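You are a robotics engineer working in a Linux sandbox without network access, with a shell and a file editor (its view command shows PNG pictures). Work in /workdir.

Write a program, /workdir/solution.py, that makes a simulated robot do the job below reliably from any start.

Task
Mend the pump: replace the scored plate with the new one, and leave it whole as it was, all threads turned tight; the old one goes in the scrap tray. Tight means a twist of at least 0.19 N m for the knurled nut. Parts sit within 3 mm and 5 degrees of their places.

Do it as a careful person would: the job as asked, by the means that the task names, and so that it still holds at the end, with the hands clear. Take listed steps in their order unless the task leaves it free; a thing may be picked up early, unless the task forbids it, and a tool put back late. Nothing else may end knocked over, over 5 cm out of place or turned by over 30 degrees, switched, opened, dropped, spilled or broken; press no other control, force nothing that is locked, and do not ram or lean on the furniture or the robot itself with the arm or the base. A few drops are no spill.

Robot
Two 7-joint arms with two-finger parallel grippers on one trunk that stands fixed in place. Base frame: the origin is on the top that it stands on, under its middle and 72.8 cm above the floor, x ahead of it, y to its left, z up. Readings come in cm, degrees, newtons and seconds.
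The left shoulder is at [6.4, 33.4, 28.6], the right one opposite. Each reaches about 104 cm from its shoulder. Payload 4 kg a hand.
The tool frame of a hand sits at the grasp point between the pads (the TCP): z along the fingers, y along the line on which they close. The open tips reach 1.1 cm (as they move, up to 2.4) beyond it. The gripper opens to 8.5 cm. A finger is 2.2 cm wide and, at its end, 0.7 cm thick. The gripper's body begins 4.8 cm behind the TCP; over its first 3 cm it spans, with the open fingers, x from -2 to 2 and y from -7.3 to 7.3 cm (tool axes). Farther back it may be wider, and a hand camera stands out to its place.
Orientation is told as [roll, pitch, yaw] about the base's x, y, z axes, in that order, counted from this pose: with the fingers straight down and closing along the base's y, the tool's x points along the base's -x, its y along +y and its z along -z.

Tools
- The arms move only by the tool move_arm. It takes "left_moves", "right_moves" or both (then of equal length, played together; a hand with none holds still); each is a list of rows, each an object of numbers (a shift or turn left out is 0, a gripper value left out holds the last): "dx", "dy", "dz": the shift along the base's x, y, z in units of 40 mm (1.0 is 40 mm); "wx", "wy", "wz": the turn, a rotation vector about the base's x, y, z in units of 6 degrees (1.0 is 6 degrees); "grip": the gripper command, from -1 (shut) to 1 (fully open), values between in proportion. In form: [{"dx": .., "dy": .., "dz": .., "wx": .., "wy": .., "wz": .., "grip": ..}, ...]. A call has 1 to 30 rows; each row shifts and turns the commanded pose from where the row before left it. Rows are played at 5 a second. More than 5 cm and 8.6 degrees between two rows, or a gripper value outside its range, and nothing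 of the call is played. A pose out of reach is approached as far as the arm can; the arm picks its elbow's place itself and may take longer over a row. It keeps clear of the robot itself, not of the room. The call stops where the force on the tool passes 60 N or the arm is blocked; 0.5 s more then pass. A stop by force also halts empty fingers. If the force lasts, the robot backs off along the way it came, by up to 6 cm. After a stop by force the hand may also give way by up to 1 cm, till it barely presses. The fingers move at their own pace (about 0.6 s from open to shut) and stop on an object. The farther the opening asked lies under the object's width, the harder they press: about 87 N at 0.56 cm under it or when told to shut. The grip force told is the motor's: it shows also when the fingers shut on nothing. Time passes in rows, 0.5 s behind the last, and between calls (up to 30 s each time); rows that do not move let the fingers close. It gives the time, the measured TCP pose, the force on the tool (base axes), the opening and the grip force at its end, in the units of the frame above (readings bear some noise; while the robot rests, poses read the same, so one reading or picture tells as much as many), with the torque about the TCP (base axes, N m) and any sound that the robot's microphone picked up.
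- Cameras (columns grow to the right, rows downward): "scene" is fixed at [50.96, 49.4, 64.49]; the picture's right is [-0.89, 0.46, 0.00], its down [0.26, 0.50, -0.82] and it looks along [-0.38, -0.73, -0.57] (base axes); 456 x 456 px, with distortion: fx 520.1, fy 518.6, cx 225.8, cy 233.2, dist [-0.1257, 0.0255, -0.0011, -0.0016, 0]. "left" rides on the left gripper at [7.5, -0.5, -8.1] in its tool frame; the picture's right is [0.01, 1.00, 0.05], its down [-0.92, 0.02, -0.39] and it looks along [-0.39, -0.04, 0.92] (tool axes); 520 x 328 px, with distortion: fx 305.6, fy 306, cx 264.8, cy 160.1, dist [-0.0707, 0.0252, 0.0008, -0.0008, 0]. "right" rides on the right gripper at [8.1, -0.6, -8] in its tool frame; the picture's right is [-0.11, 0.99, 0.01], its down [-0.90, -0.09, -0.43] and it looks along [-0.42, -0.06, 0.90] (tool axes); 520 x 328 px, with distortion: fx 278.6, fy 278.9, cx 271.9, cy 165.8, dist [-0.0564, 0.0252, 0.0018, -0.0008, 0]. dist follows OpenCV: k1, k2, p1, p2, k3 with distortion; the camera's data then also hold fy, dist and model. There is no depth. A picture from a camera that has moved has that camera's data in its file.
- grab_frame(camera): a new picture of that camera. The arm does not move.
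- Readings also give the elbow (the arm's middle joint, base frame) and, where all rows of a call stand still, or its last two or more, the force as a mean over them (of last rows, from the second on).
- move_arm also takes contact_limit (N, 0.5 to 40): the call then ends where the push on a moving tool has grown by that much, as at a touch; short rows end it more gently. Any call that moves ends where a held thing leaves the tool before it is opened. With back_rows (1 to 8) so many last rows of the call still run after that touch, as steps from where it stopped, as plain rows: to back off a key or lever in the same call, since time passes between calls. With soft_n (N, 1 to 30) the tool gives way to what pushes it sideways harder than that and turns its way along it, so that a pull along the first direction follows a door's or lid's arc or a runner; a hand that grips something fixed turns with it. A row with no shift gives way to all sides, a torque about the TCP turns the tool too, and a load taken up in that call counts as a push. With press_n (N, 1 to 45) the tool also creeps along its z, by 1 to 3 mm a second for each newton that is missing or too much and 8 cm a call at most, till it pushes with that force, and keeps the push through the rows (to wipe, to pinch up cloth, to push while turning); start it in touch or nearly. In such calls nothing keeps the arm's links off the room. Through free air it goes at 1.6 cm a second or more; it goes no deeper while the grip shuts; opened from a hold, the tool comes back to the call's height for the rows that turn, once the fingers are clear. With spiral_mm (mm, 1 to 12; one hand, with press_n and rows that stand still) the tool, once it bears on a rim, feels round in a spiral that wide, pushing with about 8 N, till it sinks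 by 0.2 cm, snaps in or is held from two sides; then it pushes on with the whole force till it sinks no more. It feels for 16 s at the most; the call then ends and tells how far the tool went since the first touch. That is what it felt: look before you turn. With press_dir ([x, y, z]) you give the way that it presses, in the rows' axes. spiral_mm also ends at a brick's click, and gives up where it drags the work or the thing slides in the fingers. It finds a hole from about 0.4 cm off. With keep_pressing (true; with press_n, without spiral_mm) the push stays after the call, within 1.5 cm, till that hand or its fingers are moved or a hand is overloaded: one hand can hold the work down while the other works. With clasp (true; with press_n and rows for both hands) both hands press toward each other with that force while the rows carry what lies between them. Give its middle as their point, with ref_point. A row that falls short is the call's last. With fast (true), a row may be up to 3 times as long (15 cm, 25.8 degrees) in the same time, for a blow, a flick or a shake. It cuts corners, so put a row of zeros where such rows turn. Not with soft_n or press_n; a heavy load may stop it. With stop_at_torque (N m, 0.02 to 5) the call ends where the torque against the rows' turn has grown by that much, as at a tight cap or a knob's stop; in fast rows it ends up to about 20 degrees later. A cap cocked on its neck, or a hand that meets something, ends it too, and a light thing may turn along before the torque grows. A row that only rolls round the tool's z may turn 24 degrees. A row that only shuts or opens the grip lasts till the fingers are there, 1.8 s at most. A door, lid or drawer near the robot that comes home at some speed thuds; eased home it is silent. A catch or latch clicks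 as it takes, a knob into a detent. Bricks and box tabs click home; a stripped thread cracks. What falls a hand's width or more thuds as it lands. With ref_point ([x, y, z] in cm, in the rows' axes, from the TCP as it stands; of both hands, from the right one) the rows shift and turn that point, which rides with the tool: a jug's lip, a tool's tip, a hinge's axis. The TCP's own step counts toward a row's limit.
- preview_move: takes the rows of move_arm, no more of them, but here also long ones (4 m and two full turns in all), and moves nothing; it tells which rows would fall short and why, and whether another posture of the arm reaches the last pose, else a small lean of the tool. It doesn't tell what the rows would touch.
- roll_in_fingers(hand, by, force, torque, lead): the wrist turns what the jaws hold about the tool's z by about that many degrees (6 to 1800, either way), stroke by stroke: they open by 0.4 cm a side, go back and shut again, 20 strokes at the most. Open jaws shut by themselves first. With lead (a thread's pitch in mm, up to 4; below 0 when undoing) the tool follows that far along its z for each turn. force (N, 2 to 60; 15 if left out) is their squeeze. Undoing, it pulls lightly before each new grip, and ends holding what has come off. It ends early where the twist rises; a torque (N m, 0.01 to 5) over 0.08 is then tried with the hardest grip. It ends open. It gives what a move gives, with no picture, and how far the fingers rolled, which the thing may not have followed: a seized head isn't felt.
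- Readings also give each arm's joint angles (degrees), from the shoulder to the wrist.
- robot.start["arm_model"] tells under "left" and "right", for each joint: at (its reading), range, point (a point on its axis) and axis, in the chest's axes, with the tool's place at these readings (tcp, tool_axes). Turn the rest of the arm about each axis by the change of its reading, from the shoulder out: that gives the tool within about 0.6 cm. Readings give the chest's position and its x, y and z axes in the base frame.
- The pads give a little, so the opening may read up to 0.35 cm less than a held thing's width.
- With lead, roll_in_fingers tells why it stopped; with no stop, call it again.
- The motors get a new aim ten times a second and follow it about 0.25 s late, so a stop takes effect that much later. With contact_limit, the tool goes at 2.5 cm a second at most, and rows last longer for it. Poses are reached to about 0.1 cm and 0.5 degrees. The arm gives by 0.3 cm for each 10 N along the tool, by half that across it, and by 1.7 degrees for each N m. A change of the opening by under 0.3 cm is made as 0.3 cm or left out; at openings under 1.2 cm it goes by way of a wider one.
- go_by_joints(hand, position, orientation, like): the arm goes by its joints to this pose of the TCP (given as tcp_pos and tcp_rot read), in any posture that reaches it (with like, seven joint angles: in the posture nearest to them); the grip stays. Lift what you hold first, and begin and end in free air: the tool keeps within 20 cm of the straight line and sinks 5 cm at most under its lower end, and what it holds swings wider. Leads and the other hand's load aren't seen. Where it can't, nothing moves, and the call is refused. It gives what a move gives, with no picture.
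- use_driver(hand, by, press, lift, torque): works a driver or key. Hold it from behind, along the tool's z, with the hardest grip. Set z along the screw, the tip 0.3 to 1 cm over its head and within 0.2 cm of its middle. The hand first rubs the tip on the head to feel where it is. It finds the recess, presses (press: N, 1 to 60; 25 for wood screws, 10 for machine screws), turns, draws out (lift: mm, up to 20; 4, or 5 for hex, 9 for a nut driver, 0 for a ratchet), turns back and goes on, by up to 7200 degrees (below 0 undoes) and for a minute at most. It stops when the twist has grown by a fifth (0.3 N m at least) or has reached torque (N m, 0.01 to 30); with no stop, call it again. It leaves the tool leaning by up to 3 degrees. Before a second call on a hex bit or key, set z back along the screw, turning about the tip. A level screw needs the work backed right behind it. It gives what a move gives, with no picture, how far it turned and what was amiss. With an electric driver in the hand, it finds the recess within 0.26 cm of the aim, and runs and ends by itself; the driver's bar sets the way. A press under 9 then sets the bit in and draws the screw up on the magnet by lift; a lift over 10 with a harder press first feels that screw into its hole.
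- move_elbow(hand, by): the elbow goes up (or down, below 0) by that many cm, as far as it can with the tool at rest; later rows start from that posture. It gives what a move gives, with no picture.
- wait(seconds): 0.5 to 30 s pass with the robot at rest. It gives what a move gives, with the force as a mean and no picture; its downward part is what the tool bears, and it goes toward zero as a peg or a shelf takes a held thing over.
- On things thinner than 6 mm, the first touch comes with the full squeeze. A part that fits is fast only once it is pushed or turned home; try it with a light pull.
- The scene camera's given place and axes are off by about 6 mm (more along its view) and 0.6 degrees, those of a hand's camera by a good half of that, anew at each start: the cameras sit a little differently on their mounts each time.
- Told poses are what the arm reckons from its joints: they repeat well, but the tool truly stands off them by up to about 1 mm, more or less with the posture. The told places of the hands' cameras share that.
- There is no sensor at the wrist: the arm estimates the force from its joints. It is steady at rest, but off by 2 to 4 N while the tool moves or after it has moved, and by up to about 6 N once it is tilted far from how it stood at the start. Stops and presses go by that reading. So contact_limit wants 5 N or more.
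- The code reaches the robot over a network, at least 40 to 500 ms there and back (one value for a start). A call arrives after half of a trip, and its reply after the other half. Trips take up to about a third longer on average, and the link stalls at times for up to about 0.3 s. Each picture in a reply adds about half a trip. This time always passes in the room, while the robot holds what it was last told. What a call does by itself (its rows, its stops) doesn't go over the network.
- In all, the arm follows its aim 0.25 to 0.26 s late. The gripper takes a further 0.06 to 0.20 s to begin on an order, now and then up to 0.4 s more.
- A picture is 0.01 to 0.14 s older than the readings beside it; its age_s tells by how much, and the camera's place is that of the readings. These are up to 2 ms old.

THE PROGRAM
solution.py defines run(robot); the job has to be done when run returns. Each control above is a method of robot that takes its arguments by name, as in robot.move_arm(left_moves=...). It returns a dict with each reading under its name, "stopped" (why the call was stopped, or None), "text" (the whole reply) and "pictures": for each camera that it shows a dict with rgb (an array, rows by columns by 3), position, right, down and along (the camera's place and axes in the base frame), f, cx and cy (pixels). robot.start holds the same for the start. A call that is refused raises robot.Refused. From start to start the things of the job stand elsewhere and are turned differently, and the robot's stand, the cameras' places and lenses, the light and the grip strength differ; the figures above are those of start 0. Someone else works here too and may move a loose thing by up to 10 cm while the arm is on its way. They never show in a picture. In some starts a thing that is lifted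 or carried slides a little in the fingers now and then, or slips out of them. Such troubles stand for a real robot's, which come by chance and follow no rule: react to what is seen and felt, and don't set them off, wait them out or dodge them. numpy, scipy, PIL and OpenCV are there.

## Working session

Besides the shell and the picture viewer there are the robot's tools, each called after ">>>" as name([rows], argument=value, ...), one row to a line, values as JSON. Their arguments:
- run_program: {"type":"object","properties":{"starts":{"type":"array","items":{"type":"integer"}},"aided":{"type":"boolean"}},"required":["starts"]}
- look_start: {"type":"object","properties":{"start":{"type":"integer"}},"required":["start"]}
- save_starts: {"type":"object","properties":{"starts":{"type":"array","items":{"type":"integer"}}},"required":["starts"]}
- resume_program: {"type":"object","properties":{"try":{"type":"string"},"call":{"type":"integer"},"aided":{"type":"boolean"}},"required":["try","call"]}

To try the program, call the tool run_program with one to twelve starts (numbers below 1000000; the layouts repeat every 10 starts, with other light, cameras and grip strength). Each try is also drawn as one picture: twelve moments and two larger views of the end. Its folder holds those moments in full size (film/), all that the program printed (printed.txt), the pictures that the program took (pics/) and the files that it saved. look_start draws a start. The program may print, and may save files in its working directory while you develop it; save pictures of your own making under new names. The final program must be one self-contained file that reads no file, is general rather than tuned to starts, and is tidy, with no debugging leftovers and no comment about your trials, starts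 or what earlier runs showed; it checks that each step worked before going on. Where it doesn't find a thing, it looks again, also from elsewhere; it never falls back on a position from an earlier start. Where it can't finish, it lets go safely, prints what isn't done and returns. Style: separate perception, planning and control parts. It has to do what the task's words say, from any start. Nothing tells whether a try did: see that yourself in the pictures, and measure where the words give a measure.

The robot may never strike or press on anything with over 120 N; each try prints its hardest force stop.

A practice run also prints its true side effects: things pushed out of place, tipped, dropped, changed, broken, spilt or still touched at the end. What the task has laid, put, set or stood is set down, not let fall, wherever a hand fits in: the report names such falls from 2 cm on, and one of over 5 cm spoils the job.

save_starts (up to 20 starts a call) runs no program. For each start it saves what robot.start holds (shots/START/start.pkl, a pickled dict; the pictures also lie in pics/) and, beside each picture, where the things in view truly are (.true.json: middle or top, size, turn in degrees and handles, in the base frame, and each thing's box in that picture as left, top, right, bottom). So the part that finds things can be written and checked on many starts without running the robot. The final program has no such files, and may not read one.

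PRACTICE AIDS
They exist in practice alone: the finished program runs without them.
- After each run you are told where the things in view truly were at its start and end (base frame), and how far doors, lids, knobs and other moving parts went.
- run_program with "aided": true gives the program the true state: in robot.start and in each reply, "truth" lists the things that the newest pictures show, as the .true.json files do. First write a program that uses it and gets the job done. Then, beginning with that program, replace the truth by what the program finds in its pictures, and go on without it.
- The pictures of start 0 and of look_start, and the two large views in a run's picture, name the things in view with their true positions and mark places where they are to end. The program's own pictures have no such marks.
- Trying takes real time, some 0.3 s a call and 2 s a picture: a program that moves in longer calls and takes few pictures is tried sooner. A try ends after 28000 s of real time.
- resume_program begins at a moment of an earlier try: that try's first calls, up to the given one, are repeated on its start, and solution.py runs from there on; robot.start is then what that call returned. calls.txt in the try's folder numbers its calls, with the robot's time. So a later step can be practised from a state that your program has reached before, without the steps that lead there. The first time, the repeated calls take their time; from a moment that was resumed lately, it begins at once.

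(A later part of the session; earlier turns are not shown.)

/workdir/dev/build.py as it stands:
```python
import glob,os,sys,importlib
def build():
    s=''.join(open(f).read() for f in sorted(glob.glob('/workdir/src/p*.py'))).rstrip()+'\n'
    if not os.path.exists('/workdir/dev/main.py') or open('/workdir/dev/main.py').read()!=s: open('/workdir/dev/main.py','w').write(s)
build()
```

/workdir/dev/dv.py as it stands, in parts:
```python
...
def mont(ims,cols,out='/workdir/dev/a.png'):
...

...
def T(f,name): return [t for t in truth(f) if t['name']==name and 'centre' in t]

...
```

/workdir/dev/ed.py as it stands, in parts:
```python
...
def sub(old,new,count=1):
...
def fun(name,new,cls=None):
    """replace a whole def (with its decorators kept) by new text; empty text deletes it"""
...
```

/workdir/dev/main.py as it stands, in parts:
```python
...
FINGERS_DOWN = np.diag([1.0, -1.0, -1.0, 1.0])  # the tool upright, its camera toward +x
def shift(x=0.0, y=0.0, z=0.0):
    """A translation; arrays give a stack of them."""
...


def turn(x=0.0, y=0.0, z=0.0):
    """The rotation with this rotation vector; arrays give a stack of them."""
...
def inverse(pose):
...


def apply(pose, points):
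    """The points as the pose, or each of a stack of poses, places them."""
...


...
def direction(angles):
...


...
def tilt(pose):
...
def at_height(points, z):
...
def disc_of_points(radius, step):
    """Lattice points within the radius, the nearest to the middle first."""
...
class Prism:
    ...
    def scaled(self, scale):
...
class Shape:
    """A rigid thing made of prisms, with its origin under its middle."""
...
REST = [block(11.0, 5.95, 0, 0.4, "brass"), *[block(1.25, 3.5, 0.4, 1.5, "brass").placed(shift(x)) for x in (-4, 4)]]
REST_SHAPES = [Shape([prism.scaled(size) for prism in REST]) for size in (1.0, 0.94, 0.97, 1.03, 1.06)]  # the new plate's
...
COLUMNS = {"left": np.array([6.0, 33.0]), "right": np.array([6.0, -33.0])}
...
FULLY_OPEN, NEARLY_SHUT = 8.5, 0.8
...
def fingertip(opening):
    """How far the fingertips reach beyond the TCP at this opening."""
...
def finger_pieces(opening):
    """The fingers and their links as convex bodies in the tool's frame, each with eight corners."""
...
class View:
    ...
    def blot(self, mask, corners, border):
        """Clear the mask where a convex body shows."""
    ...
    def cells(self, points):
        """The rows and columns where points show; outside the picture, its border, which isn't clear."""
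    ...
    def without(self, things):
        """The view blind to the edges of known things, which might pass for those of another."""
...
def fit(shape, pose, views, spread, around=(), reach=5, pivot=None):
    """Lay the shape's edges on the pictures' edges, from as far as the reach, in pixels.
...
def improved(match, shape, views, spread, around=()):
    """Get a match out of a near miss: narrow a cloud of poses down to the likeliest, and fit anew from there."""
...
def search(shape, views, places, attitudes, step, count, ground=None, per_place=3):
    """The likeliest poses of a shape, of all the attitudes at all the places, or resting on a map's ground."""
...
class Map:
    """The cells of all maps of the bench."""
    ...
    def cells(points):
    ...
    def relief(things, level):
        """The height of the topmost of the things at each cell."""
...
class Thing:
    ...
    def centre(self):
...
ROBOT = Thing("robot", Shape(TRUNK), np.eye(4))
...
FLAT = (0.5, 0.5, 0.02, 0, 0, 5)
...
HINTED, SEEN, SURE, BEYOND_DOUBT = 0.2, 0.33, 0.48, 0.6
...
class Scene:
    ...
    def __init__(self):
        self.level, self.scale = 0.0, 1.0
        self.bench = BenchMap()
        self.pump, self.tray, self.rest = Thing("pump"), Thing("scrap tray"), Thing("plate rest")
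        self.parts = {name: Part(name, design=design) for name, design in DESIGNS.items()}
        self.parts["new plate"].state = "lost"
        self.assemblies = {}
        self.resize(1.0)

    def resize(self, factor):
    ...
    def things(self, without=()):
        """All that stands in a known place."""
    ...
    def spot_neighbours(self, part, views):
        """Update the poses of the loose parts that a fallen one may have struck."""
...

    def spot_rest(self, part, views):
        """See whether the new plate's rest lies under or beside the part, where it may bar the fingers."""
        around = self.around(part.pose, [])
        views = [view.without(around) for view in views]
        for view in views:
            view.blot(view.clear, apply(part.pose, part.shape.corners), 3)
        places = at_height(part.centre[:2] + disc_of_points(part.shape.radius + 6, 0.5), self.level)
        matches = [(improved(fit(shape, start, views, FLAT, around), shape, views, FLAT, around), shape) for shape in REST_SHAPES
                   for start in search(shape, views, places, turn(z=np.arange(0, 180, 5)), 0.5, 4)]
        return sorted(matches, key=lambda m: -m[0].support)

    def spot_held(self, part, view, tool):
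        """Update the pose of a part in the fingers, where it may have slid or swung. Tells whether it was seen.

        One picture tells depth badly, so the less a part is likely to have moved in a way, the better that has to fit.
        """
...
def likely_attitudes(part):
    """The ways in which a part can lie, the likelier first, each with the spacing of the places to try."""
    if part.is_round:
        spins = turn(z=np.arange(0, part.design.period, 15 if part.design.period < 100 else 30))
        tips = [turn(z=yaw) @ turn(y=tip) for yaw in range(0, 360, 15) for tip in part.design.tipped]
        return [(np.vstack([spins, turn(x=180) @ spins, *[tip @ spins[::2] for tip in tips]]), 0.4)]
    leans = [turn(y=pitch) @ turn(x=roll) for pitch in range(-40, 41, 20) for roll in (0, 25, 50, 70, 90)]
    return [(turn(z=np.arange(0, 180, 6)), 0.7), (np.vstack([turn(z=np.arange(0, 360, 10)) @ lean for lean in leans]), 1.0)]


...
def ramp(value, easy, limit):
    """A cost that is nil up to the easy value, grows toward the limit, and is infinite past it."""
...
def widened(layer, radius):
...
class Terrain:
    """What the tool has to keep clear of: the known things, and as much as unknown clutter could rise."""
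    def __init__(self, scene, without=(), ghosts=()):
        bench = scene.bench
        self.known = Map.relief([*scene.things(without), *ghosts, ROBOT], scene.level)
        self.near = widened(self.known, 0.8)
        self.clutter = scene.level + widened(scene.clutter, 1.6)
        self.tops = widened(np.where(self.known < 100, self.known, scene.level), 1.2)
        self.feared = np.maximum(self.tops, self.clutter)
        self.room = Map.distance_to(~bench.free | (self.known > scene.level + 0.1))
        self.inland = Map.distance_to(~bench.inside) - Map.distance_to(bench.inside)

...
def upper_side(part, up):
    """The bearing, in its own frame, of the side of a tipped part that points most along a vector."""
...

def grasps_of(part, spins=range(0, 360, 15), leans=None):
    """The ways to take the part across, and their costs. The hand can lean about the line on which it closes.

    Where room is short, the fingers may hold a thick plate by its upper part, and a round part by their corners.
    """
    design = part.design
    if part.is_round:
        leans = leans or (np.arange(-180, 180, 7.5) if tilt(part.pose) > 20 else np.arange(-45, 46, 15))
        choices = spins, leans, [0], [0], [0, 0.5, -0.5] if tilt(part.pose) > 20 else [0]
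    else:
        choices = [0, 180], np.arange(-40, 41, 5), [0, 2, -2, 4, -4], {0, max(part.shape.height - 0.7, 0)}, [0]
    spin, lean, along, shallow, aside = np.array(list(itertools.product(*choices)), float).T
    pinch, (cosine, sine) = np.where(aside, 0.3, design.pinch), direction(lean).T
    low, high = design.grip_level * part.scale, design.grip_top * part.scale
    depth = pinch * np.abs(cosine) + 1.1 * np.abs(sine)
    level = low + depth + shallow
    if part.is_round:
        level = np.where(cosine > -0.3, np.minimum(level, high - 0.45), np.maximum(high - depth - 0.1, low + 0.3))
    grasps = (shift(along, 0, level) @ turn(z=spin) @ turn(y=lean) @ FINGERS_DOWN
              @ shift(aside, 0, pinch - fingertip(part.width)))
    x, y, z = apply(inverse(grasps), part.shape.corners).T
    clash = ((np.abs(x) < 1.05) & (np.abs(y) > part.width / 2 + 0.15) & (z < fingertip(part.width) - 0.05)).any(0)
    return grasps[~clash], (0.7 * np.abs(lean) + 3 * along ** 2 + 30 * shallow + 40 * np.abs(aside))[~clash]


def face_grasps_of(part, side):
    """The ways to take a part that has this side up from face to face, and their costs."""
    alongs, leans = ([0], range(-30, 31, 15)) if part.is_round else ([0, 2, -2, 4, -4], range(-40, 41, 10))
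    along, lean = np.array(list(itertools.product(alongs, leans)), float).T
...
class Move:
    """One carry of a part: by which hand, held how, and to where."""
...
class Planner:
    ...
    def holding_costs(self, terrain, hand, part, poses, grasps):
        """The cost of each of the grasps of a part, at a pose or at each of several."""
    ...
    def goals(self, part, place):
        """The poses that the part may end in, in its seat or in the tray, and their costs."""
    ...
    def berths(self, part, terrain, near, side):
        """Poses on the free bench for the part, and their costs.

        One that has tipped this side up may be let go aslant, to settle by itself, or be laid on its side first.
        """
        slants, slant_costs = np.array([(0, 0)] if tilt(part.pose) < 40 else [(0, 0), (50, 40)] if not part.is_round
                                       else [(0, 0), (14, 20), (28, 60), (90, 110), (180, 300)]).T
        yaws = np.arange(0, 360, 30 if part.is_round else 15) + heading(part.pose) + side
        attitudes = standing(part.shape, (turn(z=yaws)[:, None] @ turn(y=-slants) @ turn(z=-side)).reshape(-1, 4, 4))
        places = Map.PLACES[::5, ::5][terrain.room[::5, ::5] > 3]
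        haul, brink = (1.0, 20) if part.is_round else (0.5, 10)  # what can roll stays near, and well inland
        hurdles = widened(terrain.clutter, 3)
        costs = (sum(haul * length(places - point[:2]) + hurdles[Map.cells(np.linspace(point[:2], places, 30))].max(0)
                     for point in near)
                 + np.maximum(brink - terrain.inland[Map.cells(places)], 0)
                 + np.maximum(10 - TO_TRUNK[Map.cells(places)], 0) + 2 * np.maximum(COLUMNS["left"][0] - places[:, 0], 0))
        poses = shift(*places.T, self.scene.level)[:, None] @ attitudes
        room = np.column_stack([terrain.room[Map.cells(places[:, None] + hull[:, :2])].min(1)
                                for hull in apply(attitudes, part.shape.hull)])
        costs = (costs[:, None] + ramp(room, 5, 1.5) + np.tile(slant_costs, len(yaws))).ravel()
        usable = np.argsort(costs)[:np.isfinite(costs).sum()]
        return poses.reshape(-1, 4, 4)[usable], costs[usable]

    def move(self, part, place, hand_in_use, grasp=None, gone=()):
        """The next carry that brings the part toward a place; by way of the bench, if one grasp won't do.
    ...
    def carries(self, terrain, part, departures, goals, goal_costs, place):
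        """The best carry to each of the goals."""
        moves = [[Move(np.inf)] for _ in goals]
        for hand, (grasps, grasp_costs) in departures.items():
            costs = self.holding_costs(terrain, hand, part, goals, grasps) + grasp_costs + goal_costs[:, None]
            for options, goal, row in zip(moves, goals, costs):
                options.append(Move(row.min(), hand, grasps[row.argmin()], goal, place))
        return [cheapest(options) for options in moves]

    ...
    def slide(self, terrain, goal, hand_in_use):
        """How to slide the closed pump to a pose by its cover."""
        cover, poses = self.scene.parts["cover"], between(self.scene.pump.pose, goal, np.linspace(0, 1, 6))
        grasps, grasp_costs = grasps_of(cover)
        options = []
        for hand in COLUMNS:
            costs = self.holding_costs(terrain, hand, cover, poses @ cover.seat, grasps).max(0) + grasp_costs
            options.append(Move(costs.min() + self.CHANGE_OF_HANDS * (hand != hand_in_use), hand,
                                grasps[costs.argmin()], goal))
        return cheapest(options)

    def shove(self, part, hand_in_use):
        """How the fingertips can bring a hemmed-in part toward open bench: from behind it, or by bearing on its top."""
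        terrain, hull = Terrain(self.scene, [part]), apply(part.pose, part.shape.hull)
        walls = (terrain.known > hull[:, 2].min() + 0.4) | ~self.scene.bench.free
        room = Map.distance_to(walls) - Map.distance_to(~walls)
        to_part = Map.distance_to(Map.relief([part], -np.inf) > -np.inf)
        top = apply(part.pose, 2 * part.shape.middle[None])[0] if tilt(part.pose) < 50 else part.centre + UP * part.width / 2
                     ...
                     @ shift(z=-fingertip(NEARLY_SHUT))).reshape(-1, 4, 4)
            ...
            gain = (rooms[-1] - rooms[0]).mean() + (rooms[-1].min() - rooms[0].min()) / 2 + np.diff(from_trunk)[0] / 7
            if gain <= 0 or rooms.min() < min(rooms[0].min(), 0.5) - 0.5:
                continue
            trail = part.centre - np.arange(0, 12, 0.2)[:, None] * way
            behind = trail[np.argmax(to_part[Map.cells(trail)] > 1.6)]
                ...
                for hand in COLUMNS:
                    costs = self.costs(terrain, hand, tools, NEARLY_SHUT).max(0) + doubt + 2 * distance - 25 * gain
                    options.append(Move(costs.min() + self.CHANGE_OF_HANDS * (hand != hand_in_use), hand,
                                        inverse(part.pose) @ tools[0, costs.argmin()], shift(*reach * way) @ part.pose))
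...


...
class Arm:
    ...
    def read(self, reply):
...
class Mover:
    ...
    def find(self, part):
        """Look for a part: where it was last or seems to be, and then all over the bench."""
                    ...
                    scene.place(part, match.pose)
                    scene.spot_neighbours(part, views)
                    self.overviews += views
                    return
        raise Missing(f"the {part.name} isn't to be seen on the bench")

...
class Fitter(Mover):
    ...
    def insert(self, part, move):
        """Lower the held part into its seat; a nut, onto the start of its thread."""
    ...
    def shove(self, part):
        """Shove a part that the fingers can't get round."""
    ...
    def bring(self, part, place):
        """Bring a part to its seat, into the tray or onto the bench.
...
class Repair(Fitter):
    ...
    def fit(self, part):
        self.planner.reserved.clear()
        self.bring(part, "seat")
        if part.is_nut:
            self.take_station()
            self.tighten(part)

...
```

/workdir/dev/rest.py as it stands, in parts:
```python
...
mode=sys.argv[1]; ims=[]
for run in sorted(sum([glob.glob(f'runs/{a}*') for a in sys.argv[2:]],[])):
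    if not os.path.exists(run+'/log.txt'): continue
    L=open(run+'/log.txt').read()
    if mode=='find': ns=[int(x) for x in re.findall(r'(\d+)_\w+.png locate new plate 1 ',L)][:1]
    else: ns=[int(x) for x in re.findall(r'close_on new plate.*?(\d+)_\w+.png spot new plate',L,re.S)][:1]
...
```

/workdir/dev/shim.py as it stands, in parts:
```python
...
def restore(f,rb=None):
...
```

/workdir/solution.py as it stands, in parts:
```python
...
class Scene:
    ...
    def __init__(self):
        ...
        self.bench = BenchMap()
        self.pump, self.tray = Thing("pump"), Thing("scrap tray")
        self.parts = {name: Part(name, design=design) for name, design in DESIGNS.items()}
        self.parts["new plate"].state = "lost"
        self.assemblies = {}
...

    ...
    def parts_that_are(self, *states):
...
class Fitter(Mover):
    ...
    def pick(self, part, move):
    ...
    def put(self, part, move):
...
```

```bash
cd /workdir && python - <<'E'
import sys; sys.path.insert(0,'dev')
from ed import *
fun('spot_rest','''
    def spot_rest(self, part, views):
        """See whether the new plate's rest lies under or beside the part, where it may bar the fingers."""
        around = self.around(part.pose, [])
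        views = [view.without(around) for view in views]
        for view in views:
            view.blot(view.clear, apply(part.pose, part.shape.corners), 3)
        places = at_height(part.centre[:2] + disc_of_points(part.shape.radius + 6, 0.5), self.level)
        self.rests, best = [], SURE
        for shape in REST_SHAPES:
            for start in search(shape, views, places, turn(z=np.arange(0, 180, 5)), 0.5, 4):
                match = improved(fit(shape, start, views, FLAT, around), shape, views, FLAT, around)
                if match.support > best:
                    self.rests, best = [Thing("plate rest", shape, match.pose)], match.support
''','Scene')
sub('''        self.pump, self.tray, self.rest = Thing("pump"), Thing("scrap tray"), Thing("plate rest")
''','''        self.pump, self.tray = Thing("pump"), Thing("scrap tray")
        self.rests = []  # the new plate's, if it was seen by the part that was found last
''')
sub("Map.relief([*scene.things(without), *ghosts, ROBOT], scene.level)","Map.relief([*scene.things(without), *scene.rests, *ghosts, ROBOT], scene.level)")
sub('''                    scene.spot_neighbours(part, views)
''','''                    scene.spot_neighbours(part, views)
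                    scene.spot_rest(part, views)
''')
E
sed -n '/^def run/,$p' dev/shim.py; cat dev/solution_shim.py; cat dev/simplan.py | head -50
```

```text
def run(robot,until=None,most=12,resume=None,first=None,drops=0,steps=None):
    out=sys.stdout; sys.stdout=open('log.txt','w',buffering=1)
    M=load(); rb=R(robot); rb.until=until; rb.mishaps=0; rb.most=most; rb.drops=drops; rb.rng=np.random.default_rng(); instrument(M,rb)
    try:
        if steps:
            old=M.Repair.steps; M.Repair.steps=lambda s:steps(s,old(s))
        if resume:
            rep=restore(resume,rb); rb.n=int(resume.split('_')[-1][:-4]); M.Repair.__init__=lambda s,r:s.__dict__.update(rep.__dict__)
            all_steps=M.Repair.steps
            M.Repair.steps=lambda s:(lambda L:L[[first in w[0] for w in L].index(True):])(all_steps(s))
        M.run(rb)
    except Stop: print('STOPPED BY HARNESS')
    except Exception: traceback.print_exc(file=sys.stdout)
    print(f'END t={rb.t:.0f} real={time.time()-rb.t0:.0f}'); sys.stdout=out
import sys; sys.path.insert(0,'/workdir/dev'); import shim
def run(robot): shim.run(robot,most=45)
import sys; sys.path.insert(0,'/workdir/dev')
from dv import *
def states(run): return sorted(glob.glob(run+'/state_*.pkl'),key=lambda f:int(f.split('_')[-1][:-4]))
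def mapimg(sc,ways=(),label=''):
    t=Terrain(sc); im=np.zeros(Map.SIZE+(3,),np.uint8); im[sc.bench.inside]=(90,60,60); im[sc.bench.free]=(170,170,170)
    c=t.clutter>sc.level; im[c]=np.clip(im[c]*0.6+(t.clutter[c]-sc.level)[:,None]*[0,0,5],0,255)
    k=t.known>sc.level+0.05; im[k]=np.clip([0,90,0]+(t.known[k]-sc.level)[:,None]*[0,18,10],0,255)
    for w,h in ways: cv2.polylines(im,[np.stack(Map.cells(w[:,:3,3])[::-1],-1).astype(np.int32)],False,(255,0,0) if h=='left' else (255,0,255),1)
    im=np.ascontiguousarray(im[10:310,60:520][::-1,::-1]); cv2.putText(im,label,(3,16),0,0.6,(0,255,255),1); return im
def remap(sc):
    sc.bench.stand=np.zeros(Map.SIZE,np.float32); sc.bench.find_stand(sc.pump.centre[:2]); sc.gauge_clutter()
def simulate(rep,verbose=True):
    sc,pl=rep.scene,rep.planner; pl.reserved={}; pl.refused=[]; t0=time.time()
    st=pl.station(); out=[f"station {st.cost:.0f} {st.hand} d={np.round(difference(st.goal,sc.pump.pose),1) if st.hand else ''}"]
    if st.hand: sc.stand_pump(st.goal)
    hand=st.hand or 'left'; ways=[]; tool=None; img=None; ok=True
    rep.reserve_room(hand)
    for n,place in [(n,'bench') for n in STRIP_ORDER]+[('scored plate','tray')]+[(n,'seat') for n in ['new plate',*STRIP_ORDER[::-1]]]:
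        p=sc.parts[n]; o=n.split()[0][:4]+':'
        if place=='seat': pl.reserved.clear()
        for k in range(3):
            m=pl.move(p,place,hand)
            if not np.isfinite(m.cost): o+='INF'; ok=False; break
            a=Terrain(sc).above(shift(z=3.5)@p.pose@m.grasp,p.width+2,NO_LOAD,False)
            if tool is not None and m.hand==hand and Terrain(sc).route(hand,tool,a,p.width+2,NO_LOAD) is None: o+='NOWAY0'; ok=False
            hand=m.hand; p.state='held'; load=apply(inverse(m.grasp),p.shape.hull); a=Terrain(sc).above(p.pose@m.grasp,p.width,load,False); l0=tilt(a@FINGERS_DOWN); p.pose=a@inverse(m.grasp)
            m2=pl.move(p,place,hand,m.grasp)
            if not np.isfinite(m2.cost): o+='INF2'; ok=False; break
            T_=Terrain(sc); b=T_.above(m2.goal@m.grasp,p.width,load,False); w=T_.route(hand,a,b,p.width,load)
            if w is None: o+='NOWAY'; ok=False
            elif place!='seat' or n=='new plate': ways.append((w,hand))
            l1=tilt(b@FINGERS_DOWN); o+=f"{hand[0]}{m.cost:.0f}"+(f"({l0:.0f},{l1:.0f})" if max(l0,l1)>1 else '')+(f"^{w[:,2,3].max():.0f}" if w is not None and w[:,2,3].max()>17 else '')
            p.pose=m2.goal; p.state='seated' if m2.place=='seat' else 'loose'; tool=Terrain(sc).above(shift(z=3.5)@m2.goal@m.grasp,p.width+2,NO_LOAD,False)
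            if m2.place==place: break
            o+='>'
        pl.reserved.pop(p,None); out.append(o)
        if n=='new plate': img=mapimg(sc,ways)
    if verbose: print(' '.join(out),f'{time.time()-t0:.0f}s')
    return ok,img
if __name__=='__main__':
    ims=[]
    for s in sys.argv[2:]:
        rep=shim.restore(states(f'runs/{sys.argv[1]}_start{s}')[2]); remap(rep.scene); print(s,end=' ')
        ok,im=simulate(rep); cv2.putText(im,s,(3,16),0,0.6,(0,255,255),1); ims.append(im)
    mont(ims,4 if len(ims)>6 else 3)
```

```bash
cd /workdir && cat > dev/restplan.py <<'E'
from simplan import *
import re
def true_rest(t,level):
    return Thing('plate rest',Shape([p.scaled(t['size'][0]/11) for p in REST]),shift(*t['centre'][:2],level)@turn(z=t['yaw']))
def state_before(run,words):
    n=int(re.search(r'STEP #(\d+)[^\n]*'+words,open(run+'/log.txt').read()).group(1)); rep=shim.restore(f'{run}/state_{n}.pkl'); rep.scene.rests=[]; rep.planner.reserved.clear(); return rep
def say(m,p): 
    if not np.isfinite(m.cost): return 'INF'
    t=p.pose@m.grasp; c=(m.grasp@shift(z=fingertip(p.width)))[:3,3]
    return f"{m.cost:.0f} {m.hand[0]} {m.place} along {c[0]:.1f} lean {tilt(t@FINGERS_DOWN):.0f}"
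def local(sc,p,moves,label):
    t=Terrain(sc); im=np.zeros(Map.SIZE+(3,),np.uint8); im[sc.bench.inside]=(90,60,60); im[sc.bench.free]=(170,170,170)
    k=t.known>sc.level+0.05; im[k]=np.clip([0,90,0]+(t.known[k]-sc.level)[:,None]*[0,48,30],0,255)
    c=np.array(Map.cells(p.centre)); S=3; R=50; im=cv2.resize(im[c[0]-R:c[0]+R,c[1]-R:c[1]+R],None,fx=S,fy=S,interpolation=cv2.INTER_NEAREST)
    px=lambda P:(((P[...,:2]-Map.PLACES[c[0]-R,c[1]-R])/Map.STEP+.5)*S)[...,::-1].astype(np.int32)
    for pose,m in moves:
        if not np.isfinite(m.cost): continue
        op=NEARLY_SHUT if m.place is None else p.width+0.9
        for piece in finger_pieces(op)[:2]: cv2.polylines(im,[cv2.convexHull(px(apply(pose@m.grasp,piece)))],True,(0,0,255) if m.place else (255,0,255),1)
        if m.place is None: cv2.polylines(im,[cv2.convexHull(px(apply(m.goal,p.shape.corners)))],True,(255,0,0),1)
    im=np.ascontiguousarray(im[::-1,::-1]); cv2.putText(im,label,(3,16),0,0.5,(0,255,255),1); return im
def solve(rep,p,hand):
    out=[]; moves=[]; start=p.pose
    for k in range(4):
        m=rep.planner.move(p,'seat',hand)
        if np.isfinite(m.cost): out.append(say(m,p)); moves.append((p.pose,m)); break
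        m=rep.planner.shove(p,hand); moves.append((p.pose,m))
        if not np.isfinite(m.cost): out.append('NO SHOVE'); break
        out.append('shove %.0f by %s z%.1f'%(m.cost,(inverse(p.pose)@m.goal)[:2,3].round(1),(m.grasp@shift(z=fingertip(NEARLY_SHUT)))[2,3])); p.pose=m.goal
    p.pose=start
    return ' > '.join(out),moves
if __name__=='__main__':
    ims=[]
    for run in sorted(sum([glob.glob(f'runs/{a}*') for a in sys.argv[1:]],[])):
        rep=state_before(run,'fit new plate'); sc=rep.scene; p=sc.parts['new plate']; hand=rep.arm.hand
        n=int(re.findall(r'(\d+)_\w+.png locate new plate 1 ',open(run+'/log.txt').read())[0]); v=view(run,n)
        a=say(rep.planner.move(p,'seat',hand),p)
        sc.rests=[true_rest(T(v.f,'plate rest')[0],sc.level)]
        b,moves=solve(rep,p,hand); print(run[5:],a,'||',b if a!=b else 'same',flush=True)
        if a!=b: ims.append(local(sc,p,moves,run[-3:]))
    mont(ims[:15],5)
E
python dev/restplan.py 026 029
```

```text
026_start240 43 r seat along -0.1 lean 20 || same
026_start241 23 l seat along 0.1 lean 26 || same
026_start242 74 l seat along -1.8 lean 33 || same
026_start243 37 r seat along 0.0 lean 5 || 43 r seat along 0.0 lean 5
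026_start244 39 r seat along -0.1 lean 9 || same
026_start245 46 l seat along 2.1 lean 21 || same
026_start246 161 r bench along -0.1 lean 34 || same
026_start247 4 l seat along 0.0 lean 12 || same
026_start248 INF || shove -125 by [ 5.1 -8.1] z0.6 > 80 l seat along -1.9 lean 27
026_start249 36 l seat along 0.0 lean 13 || same
026_start253 32 r seat along 0.0 lean 8 || 37 r seat along 0.0 lean 8Traceback (most recent call last):
  File "/workdir/dev/restplan.py", line 35, in <module>
    rep=state_before(run,'fit new plate'); sc=rep.scene; p=sc.parts['new plate']; hand=rep.arm.hand
  File "/workdir/dev/restplan.py", line 6, in state_before
    n=int(re.search(r'STEP #(\d+)[^\n]*'+words,open(run+'/log.txt').read()).group(1)); rep=shim.restore(f'{run}/state_{n}.pkl'); rep.scene.rests=[]; rep.planner.reserved.clear(); return rep
                                                                                           ~~~~~~~~~~~~^^^^^^^^^^^^^^^^^^^^^^^^
  File "/workdir/dev/shim.py", line 113, in restore
    return U(gzip.open(f,'rb')).load()
           ~~~~~~~~~~~~~~~~~~~~~~~~~^^
AttributeError: Can't get attribute 'Refused' on <module '__main__' from '/workdir/dev/restplan.py'>
```

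View /workdir/dev/a.png

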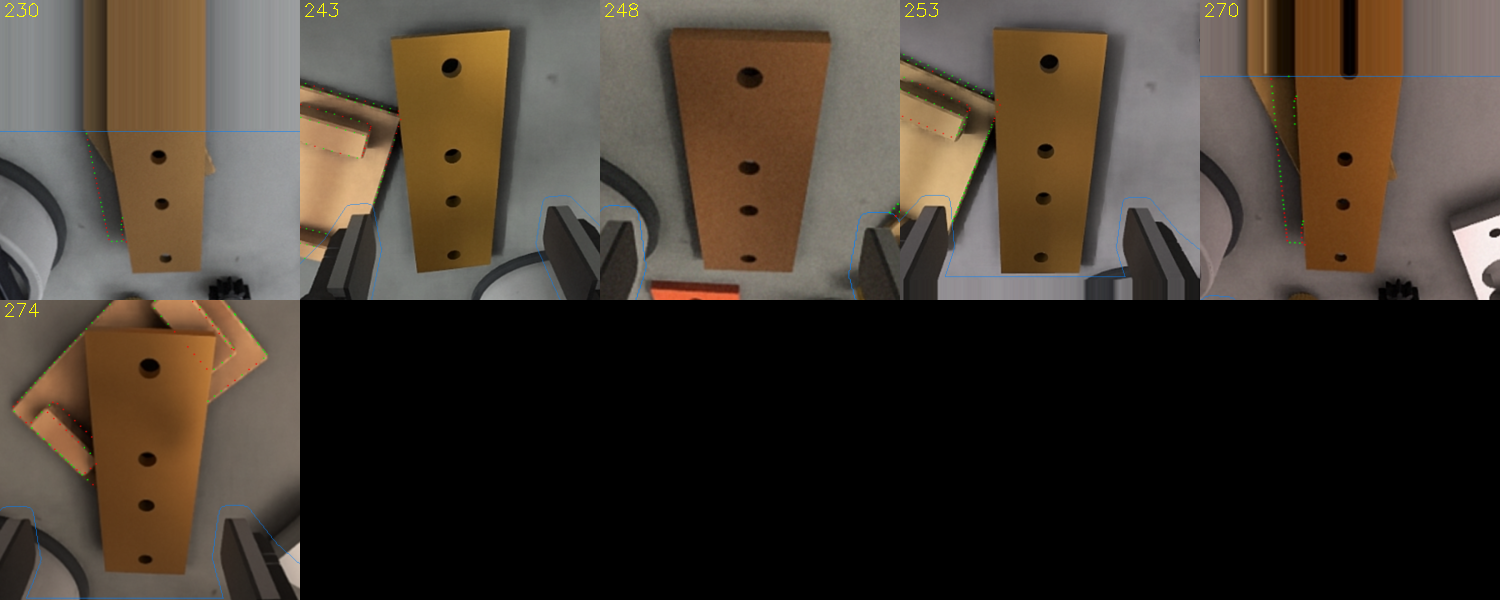

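```bash
cd /workdir && sed -i 's/^import re$/import re\nclass Refused(Exception): pass/' dev/restplan.py && grep -n "new plate" runs/026_start248/log.txt | cut -c1-190 | head -14; python dev/moved.py 026 2>/dev/null | grep -A3 248 | cut -c1-400 | head -5;  python dev/restplan.py 029
```

```text
64:  find new plate
68:    086_left.png locate new plate 1 22 | 0.85 (10.74,3.93,0.82 h99.5 t22.5) ERR [0.02 0.03 0.01] yaw 0.5 truetilt 23 3s
78:    plan move new plate seat Move(inf,None,None,None) 0.1s
83:    plan move new plate seat Move(inf,None,None,None) 0.1s
731:STEP #555 t=1121 real=2108,314MB fit new plate
732:    plan move new plate seat Move(inf,None,None,None) 0.1s
733:  shove new plate
734:    plan shove new plate right Move(-125,right,None,(18.45,10.29,0.82 h99.5 t22.5)) 0.5s
738:    613_right.png spot new plate True 0.86/0.86/0.86x1 loose (10.69,3.89,0.84 h99.7 t22.6)  ERR [-0.03 -0.01  0.03] yaw 0.7 truetilt 23 0.0s
746:  find new plate
751:    625_right.png locate new plate 1 22 | 0.82 (9.73,3.83,-0.52 h93.9 t0.0) ERR [0.03 0.03 0.1 ] yaw -0.1 truetilt 0 | 0.41 (21.43,6.70,3.51 h71.1 t36.7) ERR [11.72  2.71  4.06] yaw -22.
752:    plan move new plate seat Move(46,right,seat,(21.53,-22.47,3.00 h100.2 t0.0)) 0.0s
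753:  pick new plate Move(46,right,seat,(21.53,-22.47,3.00 h100.2 t0.0))
759:  close_on new plate (2.61,0.00,2.42 h180.0 t160.0)
start248 rest 613-625 [7.8 0.9 0. ] rest 687-693 [ 0.5 -0.1  0. ]
029_start270 44 r seat along -0.1 lean 20 || same
029_start271 23 l seat along 0.1 lean 25 || same
029_start272 71 l seat along -1.8 lean 33 || same
029_start274 39 r seat along -0.1 lean 10 || same
029_start275 28 l seat along 0.1 lean 18 || same
029_start276 160 r bench along -0.1 lean 34 || same
029_start277 4 l seat along 0.0 lean 13 || same
029_start278 45 r seat along 1.9 lean 20 || 46 r seat along 1.9 lean 20
029_start279 36 l seat along 0.0 lean 14 || same
029_start283 37 r seat along 0.0 lean 5 || 39 r seat along 0.0 lean 5
029_start286 160 r bench along -0.1 lean 34 || same
```

View /workdir/dev/a.png

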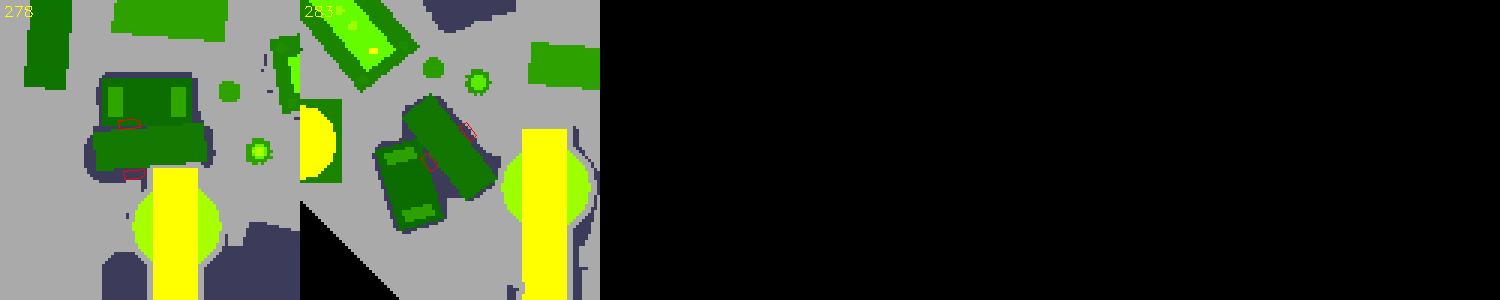

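```bash
cd /workdir && sed -n 733,752p runs/026_start248/log.txt | cut -c1-150; ls -d runs/*8; cat runs/027_start268/printed.txt; python dev/raw.py s0.8 c3 026_start248 86 613 625
```

```text
  shove new plate
    plan shove new plate right Move(-125,right,None,(18.45,10.29,0.82 h99.5 t22.5)) 0.5s
      #556 1123.4 r move_elbow {'by': 15} [ 17.12 -60.75  23.58] [ 0.2  0.  74.8] F [-1.  1. -2.] Mz -0.14 w 8.48 0.0 q [-43   4  27 117  -2  60 -34] 
      #558 1130.2 r 28  [10.45  3.96  7.25] [  -0.1   -0.2 -140.5] F [-1.  1.  0.] Mz -0.22 w 8.48 0.0 q [ 59  35 -33 118  31  36 -74]   
      #559 1131.8 r 2  [10.48  3.94  7.25] [  -0.1   -0.2 -140.5] F [-1.  1.  0.] Mz -0.22 w 4.03 0.1 q [ 59  35 -33 118  31  36 -74]   
    613_right.png spot new plate True 0.86/0.86/0.86x1 loose (10.69,3.89,0.84 h99.7 t22.6)  ERR [-0.03 -0.01  0.03] yaw 0.7 truetilt 23 0.0s
      #561 1133.7 r 2  [10.48  3.94  7.25] [  -0.1   -0.2 -140.5] F [-1.  1.  0.] Mz -0.22 w 0.71 0.0 q [ 59  35 -33 118  31  36 -74]   
      #562 1137.7 r 16 {'contact_limit': 9} [10.44  3.93  2.78] [  -0.1   -0.3 -140.5] F [-2.  1.  0.] Mz -0.1 w 0.71 0.0 q [ 63  40 -27 120  37  29 -
      #563 1138.7 r 1  [10.42  3.89  2.51] [  -0.1   -0.2 -140.5] F [-2.  2.  0.] Mz -0.06 w 0.71 0.1 q [ 64  40 -27 120  37  28 -79]   
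      #564 1144.8 r 26 {'contact_limit': 18} [18.17 10.1   2.56] [  -0.1   -0.3 -140.6] F [-1.  2. -0.] Mz -0.21 w 0.71 0.0 q [ 54  46 -31 105  36  39
      #565 1146.0 r 2  [18.17 10.1   2.57] [  -0.1   -0.2 -140.5] F [-1.  1. -0.] Mz -0.2 w 0.71 0.1 q [ 54  46 -30 105  36  39 -66]   
      #566 1147.0 r 1  [18.25 10.2   2.8 ] [  -0.1   -0.2 -140.6] F [-1.  1. -3.] Mz -0.19 w 0.71 0.1 q [ 54  46 -31 105  36  39 -66]   
      #567 1149.2 r 7  [18.22 10.15  8.79] [  -0.1   -0.2 -140.6] F [-1.  0. -3.] Mz -0.11 w 0.71 0.1 q [ 51  40 -35 103  30  47 -62]   
  find new plate
  look_at [18.45 10.29  0.82] 30 None
      #568 1151.0 r move_elbow {'by': 15} [18.21 10.15  8.83] [  -0.1   -0.2 -140.5] F [-2.  0. -4.] Mz -0.04 w 0.71 0.0 q [ 60  37 -21 103  18  44 -5
      #570 1153.4 r 6  [21.54 12.64 19.77] [  -0.3    0.3 -135. ] F [-2.  1. -0.] Mz -0.36 w 0.71 0.0 q [ 55  31 -26  89  14  63 -38]   
      #571 1155.2 r 2  [21.52 12.62 19.72] [  -0.3    0.3 -135. ] F [-2.  1. -0.] Mz -0.36 w 8.53 0.1 q [ 55  31 -26  89  15  63 -38]   
    625_right.png locate new plate 1 22 | 0.82 (9.73,3.83,-0.52 h93.9 t0.0) ERR [0.03 0.03 0.1 ] yaw -0.1 truetilt 0 | 0.41 (21.43,6.70,3.51 h71.1 t36
    plan move new plate seat Move(46,right,seat,(21.53,-22.47,3.00 h100.2 t0.0)) 0.0s
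runs/008_start8
runs/016_start8
runs/018_start8
runs/020_start208
runs/025_start238
runs/026_start248
runs/027_start268
runs/029_start278
The second nut is tight: it bore 0.50 N m.
The first nut is tight: it bore 0.48 N m.
The pump is mended.
```

View /workdir/dev/a.png

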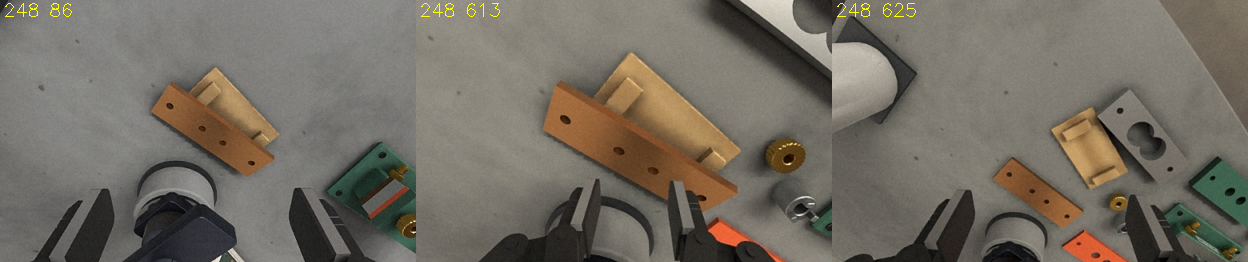

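```bash
cd /workdir && python - <<'E'
import sys; sys.path.insert(0,'dev')
from ed import *
sub("Map.relief([*scene.things(without), *scene.rests, *ghosts, ROBOT], scene.level)",
'''np.maximum(Map.relief([*scene.things(without), *ghosts, ROBOT], scene.level),
                                Map.relief(scene.rests, -np.inf) + 0.3)  # or its thin base would pass for bench''')
fun('grasps_of','''
def grasps_of(part, spins=range(0, 360, 15), leans=None):
    """The ways to take the part across, and their costs. The hand can lean about the line on which it closes.

    Where room is short, the fingers may hold a thick plate by its upper part, and a round part by their corners;
    and they may stand more upright than a plate that leans on something.
    """
    design = part.design
    if part.is_round:
        leans = leans or (np.arange(-180, 180, 7.5) if tilt(part.pose) > 20 else np.arange(-45, 46, 15))
        choices = spins, leans, [0], [0], [0, 0.5, -0.5] if tilt(part.pose) > 20 else [0], [0]
    else:
        cants = [0, 13, -13, 18, -18] if abs(part.pose[2, 1]) > 0.2 else [0]
        choices = [0, 180], np.arange(-40, 41, 5), range(-4, 5), {0, max(part.shape.height - 0.7, 0)}, [0], cants
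    spin, lean, along, shallow, aside, cant = np.array(list(itertools.product(*choices)), float).T
    pinch, (cosine, sine) = np.where(aside, 0.3, design.pinch), direction(lean).T
    low, high = design.grip_level * part.scale, design.grip_top * part.scale
    depth = pinch * np.abs(cosine) + 1.1 * np.abs(sine)
    level = low + depth + shallow - part.width / 2 * np.abs(direction(cant)[:, 1])
    if part.is_round:
        level = np.where(cosine > -0.3, np.minimum(level, high - 0.45), np.maximum(high - depth - 0.1, low + 0.3))
    grasps = (shift(along, 0, level) @ turn(z=spin) @ turn(x=cant) @ turn(y=lean) @ FINGERS_DOWN
              @ shift(aside, 0, pinch - fingertip(part.width)))
    x, y, z = apply(inverse(grasps), part.shape.corners).T
    clash = ((np.abs(x) < 1.05) & (np.abs(y) > part.width / 2 + 0.15) & (z < fingertip(part.width) - 0.05)).any(0)
    costs = 0.7 * np.abs(lean) + 3 * along ** 2 + 30 * shallow + 40 * np.abs(aside) + 4 * np.abs(cant)
    return grasps[~clash], costs[~clash]
''')
sub('''        slants, slant_costs = np.array([(0, 0)] if tilt(part.pose) < 40 else [(0, 0), (50, 40)] if not part.is_round
                                       else [(0, 0), (14, 20), (28, 60), (90, 110), (180, 300)]).T
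''','''        if part.is_round:
            choices = [(14, 20), (28, 60), (90, 110), (180, 300)] if tilt(part.pose) > 40 else []
        else:
            choices = [(50, 40)] if tilt(part.pose) > 40 else [(9, 20), (18, 30)] if abs(part.pose[2, 1]) > 0.1 else []
        slants, slant_costs = np.array([(0, 0), *choices]).T
''')
sub('''        """The best carry to each of the goals."""
        moves = [[Move(np.inf)] for _ in goals]
        for hand, (grasps, grasp_costs) in departures.items():
            costs = self.holding_costs(terrain, hand, part, goals, grasps) + grasp_costs + goal_costs[:, None]
''','''        """The best carry to each of the goals. Into its seat, a part has to be held squarely."""
        moves = [[Move(np.inf)] for _ in goals]
        for hand, (grasps, grasp_costs) in departures.items():
            costs = (self.holding_costs(terrain, hand, part, goals, grasps) + grasp_costs + goal_costs[:, None]
                     + ramp(np.abs(grasps[:, 2, 1]) * (place == "seat"), 0.1, 0.2))
''')
sub('''            if gain <= 0 or rooms.min() < min(rooms[0].min(), 0.5) - 0.5:
''','''            if gain <= 0 or rooms.min() < min(rooms[0].min(), 0.5) - 0.5 or rooms.mean(1).min() < rooms[0].mean() - 0.2:
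''')
E
python dev/restplan.py 026 029
```

```text
026_start240 42 r seat along 0.9 lean 20 || same
026_start241 23 l seat along 0.1 lean 26 || same
026_start242 74 l seat along -1.8 lean 33 || same
026_start243 37 r seat along 0.0 lean 5 || 58 r seat along 2.1 lean 10
026_start244 39 r seat along -0.1 lean 9 || same
026_start245 42 l seat along 1.1 lean 17 || same
026_start246 159 r bench along 0.9 lean 34 || 170 r bench along -1.1 lean 37
026_start247 4 l seat along 0.0 lean 12 || same
026_start248 241 r bench along 3.0 lean 5 || 255 r bench along 0.9 lean 24
026_start249 36 l seat along 0.0 lean 13 || same
026_start253 32 r seat along 0.0 lean 8 || 36 r seat along 1.0 lean 8
029_start270 44 r seat along 0.9 lean 20 || same
029_start271 22 l seat along -0.9 lean 23 || same
029_start272 71 l seat along -1.8 lean 33 || same
029_start274 39 r seat along -0.1 lean 10 || same
029_start275 28 l seat along 0.1 lean 18 || same
029_start276 158 r bench along 0.9 lean 34 || 164 r bench along -1.1 lean 37
029_start277 4 l seat along 0.0 lean 13 || same
029_start278 45 r seat along 1.9 lean 20 || shove -82 by [8.7 5. ] z0.6 > shove -71 by [4.6 4.6] z-0.0 > NO SHOVE
029_start279 35 r seat along -0.9 lean 17 || same
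029_start283 37 r seat along 0.0 lean 5 || 48 r seat along 1.1 lean 10
029_start286 158 r bench along 0.9 lean 34 || 163 r bench along -1.1 lean 37
```

View /workdir/dev/a.png

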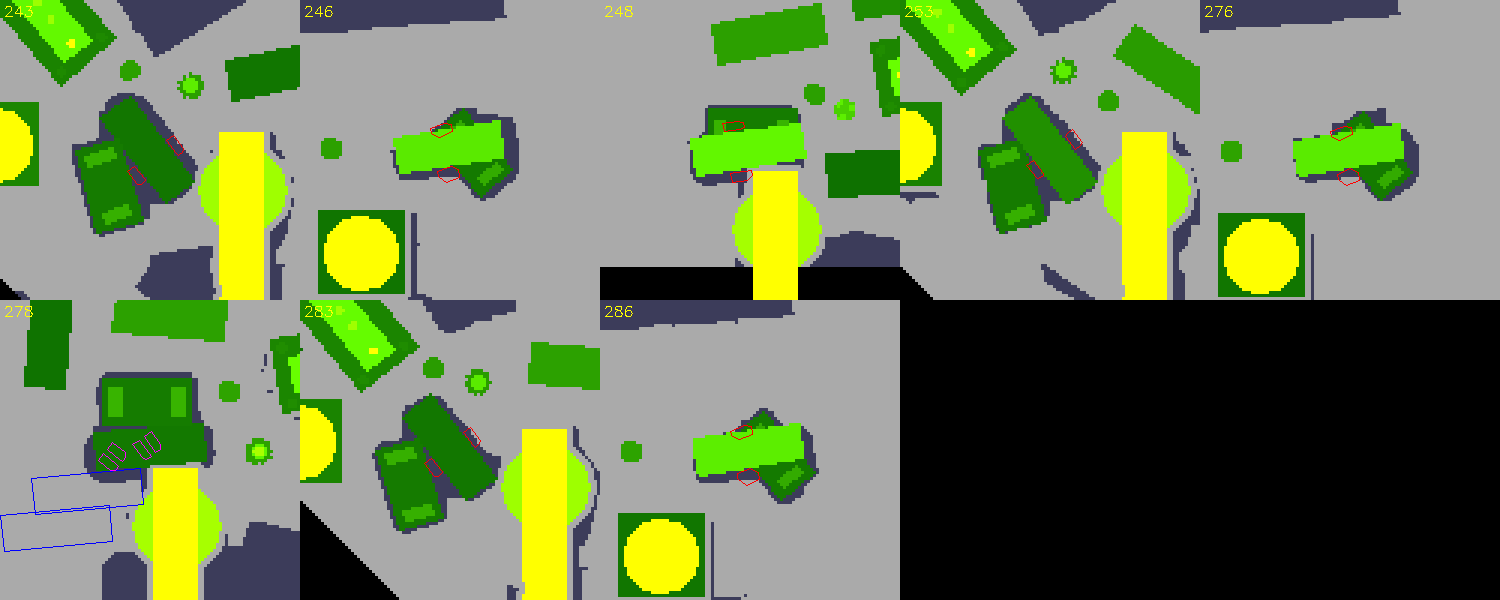

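```bash
cd /workdir && python - <<'E'
import sys; sys.path.insert(0,'dev')
from ed import *
sub('''np.maximum(Map.relief([*scene.things(without), *ghosts, ROBOT], scene.level),
                                Map.relief(scene.rests, -np.inf) + 0.3)  # or its thin base would pass for bench''',
'''np.maximum(Map.relief([*scene.things(without), *ghosts, ROBOT], scene.level), rests)''')
sub('''        bench = scene.bench
        self.known = np.maximum''','''        bench = scene.bench
        rests = widened(Map.relief(scene.rests, scene.level - 1), Map.STEP) + 0.3  # or a thin base would pass for bench
        self.known = np.maximum''')
sub('''        options = []
        for angle, distance in itertools.product(heading''','''        grasps, grasp_costs = grasps_of(part, upper_side(part, part.pose[2]) + np.arange(0, 360, 90))
        options = []
        for angle, distance in itertools.product(heading''')
sub('''            trail = part.centre - np.arange''','''            onward = min(np.min(self.holding_costs(terrain, hand, part, shift(*distance * way) @ part.pose, grasps)
                                + grasp_costs, initial=150) for hand in COLUMNS)
            trail = part.centre - np.arange''')
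sub('''                    costs = self.costs(terrain, hand, tools, NEARLY_SHUT).max(0) + doubt + 2 * distance - 25 * gain
''','''                    costs = self.costs(terrain, hand, tools, NEARLY_SHUT).max(0) + doubt + 2 * distance - 25 * gain + onward
''')
sub('''        self.planner.reserved.clear()
        self.bring(part, "seat")
''','''        self.planner.reserved.clear()
        if part.name == "new plate" and part.state == "loose":
            self.find(part)  # for where its rest is by now
        self.bring(part, "seat")
''')
E
python dev/restplan.py 026_start24[368] 029_start278 029_start283 029_start272
```

```text
026_start243 37 r seat along 0.0 lean 5 || 70 r seat along 2.1 lean 20
026_start246 159 r bench along 0.9 lean 34 || 170 r bench along -1.1 lean 37
026_start248 241 r bench along 3.0 lean 5 || 266 r bench along 0.9 lean 29
029_start272 71 l seat along -1.8 lean 33 || same
029_start278 45 r seat along 1.9 lean 20 || shove -55 by [10.5  0. ] z-0.0 > 48 l seat along 0.1 lean 15
029_start283 37 r seat along 0.0 lean 5 || 59 r seat along 2.1 lean 10
```

View /workdir/dev/a.png

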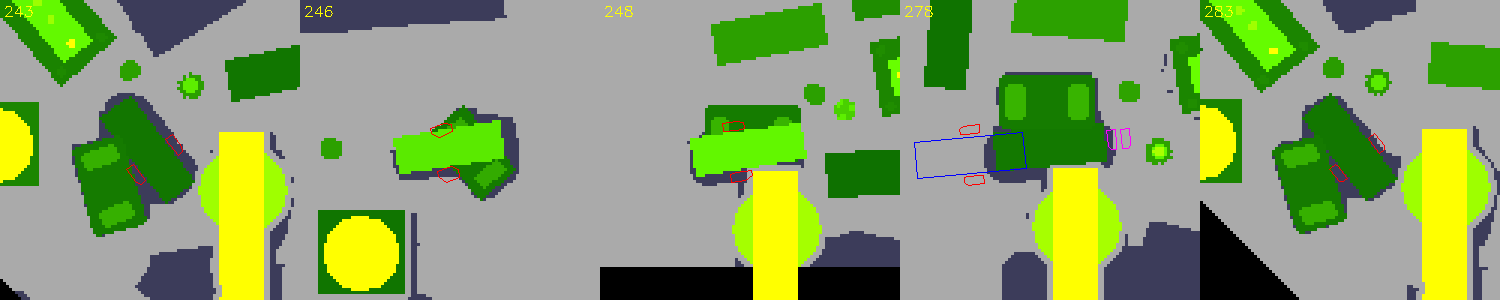

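```bash
cd /workdir && cat > dev/solution_plate.py <<'E'
import sys; sys.path.insert(0,'/workdir/dev'); import shim, numpy as np
def steps(s,L):
    def test():
        part=s.scene.parts['new plate']; s.planner.reserved.clear()
        for _ in range(6):
            if not s.held:
                s.find(part)
                move=s.planner.move(part,'seat',s.arm.hand,gone=s.scene.parts_that_are('seated'))
                if not np.isfinite(move.cost): s.shove(part); continue
                move.place='bench'; s.pick(part,move)
            move=s.planner.move(part,'seat',s.arm.hand,s.grasp,gone=s.scene.parts_that_are('seated'))
            if move.place!='bench': move=s.planner.move(part,'bench',s.arm.hand,s.grasp)
            return s.put(part,move)
    return L[:2]+[('test plate',test),L[-1]]
def run(robot): shim.run(robot,most=8,steps=steps)
E
python dev/build.py; cp dev/solution_plate.py solution.py; grep -n "spot_held\|spot_pump" dev/shim.py | cut -c1-220
```

```text
66:    for n in ('spot','spot_held'):
68:    for n in ('spot_pump','shows_pump','pump_stands_flat'):
```

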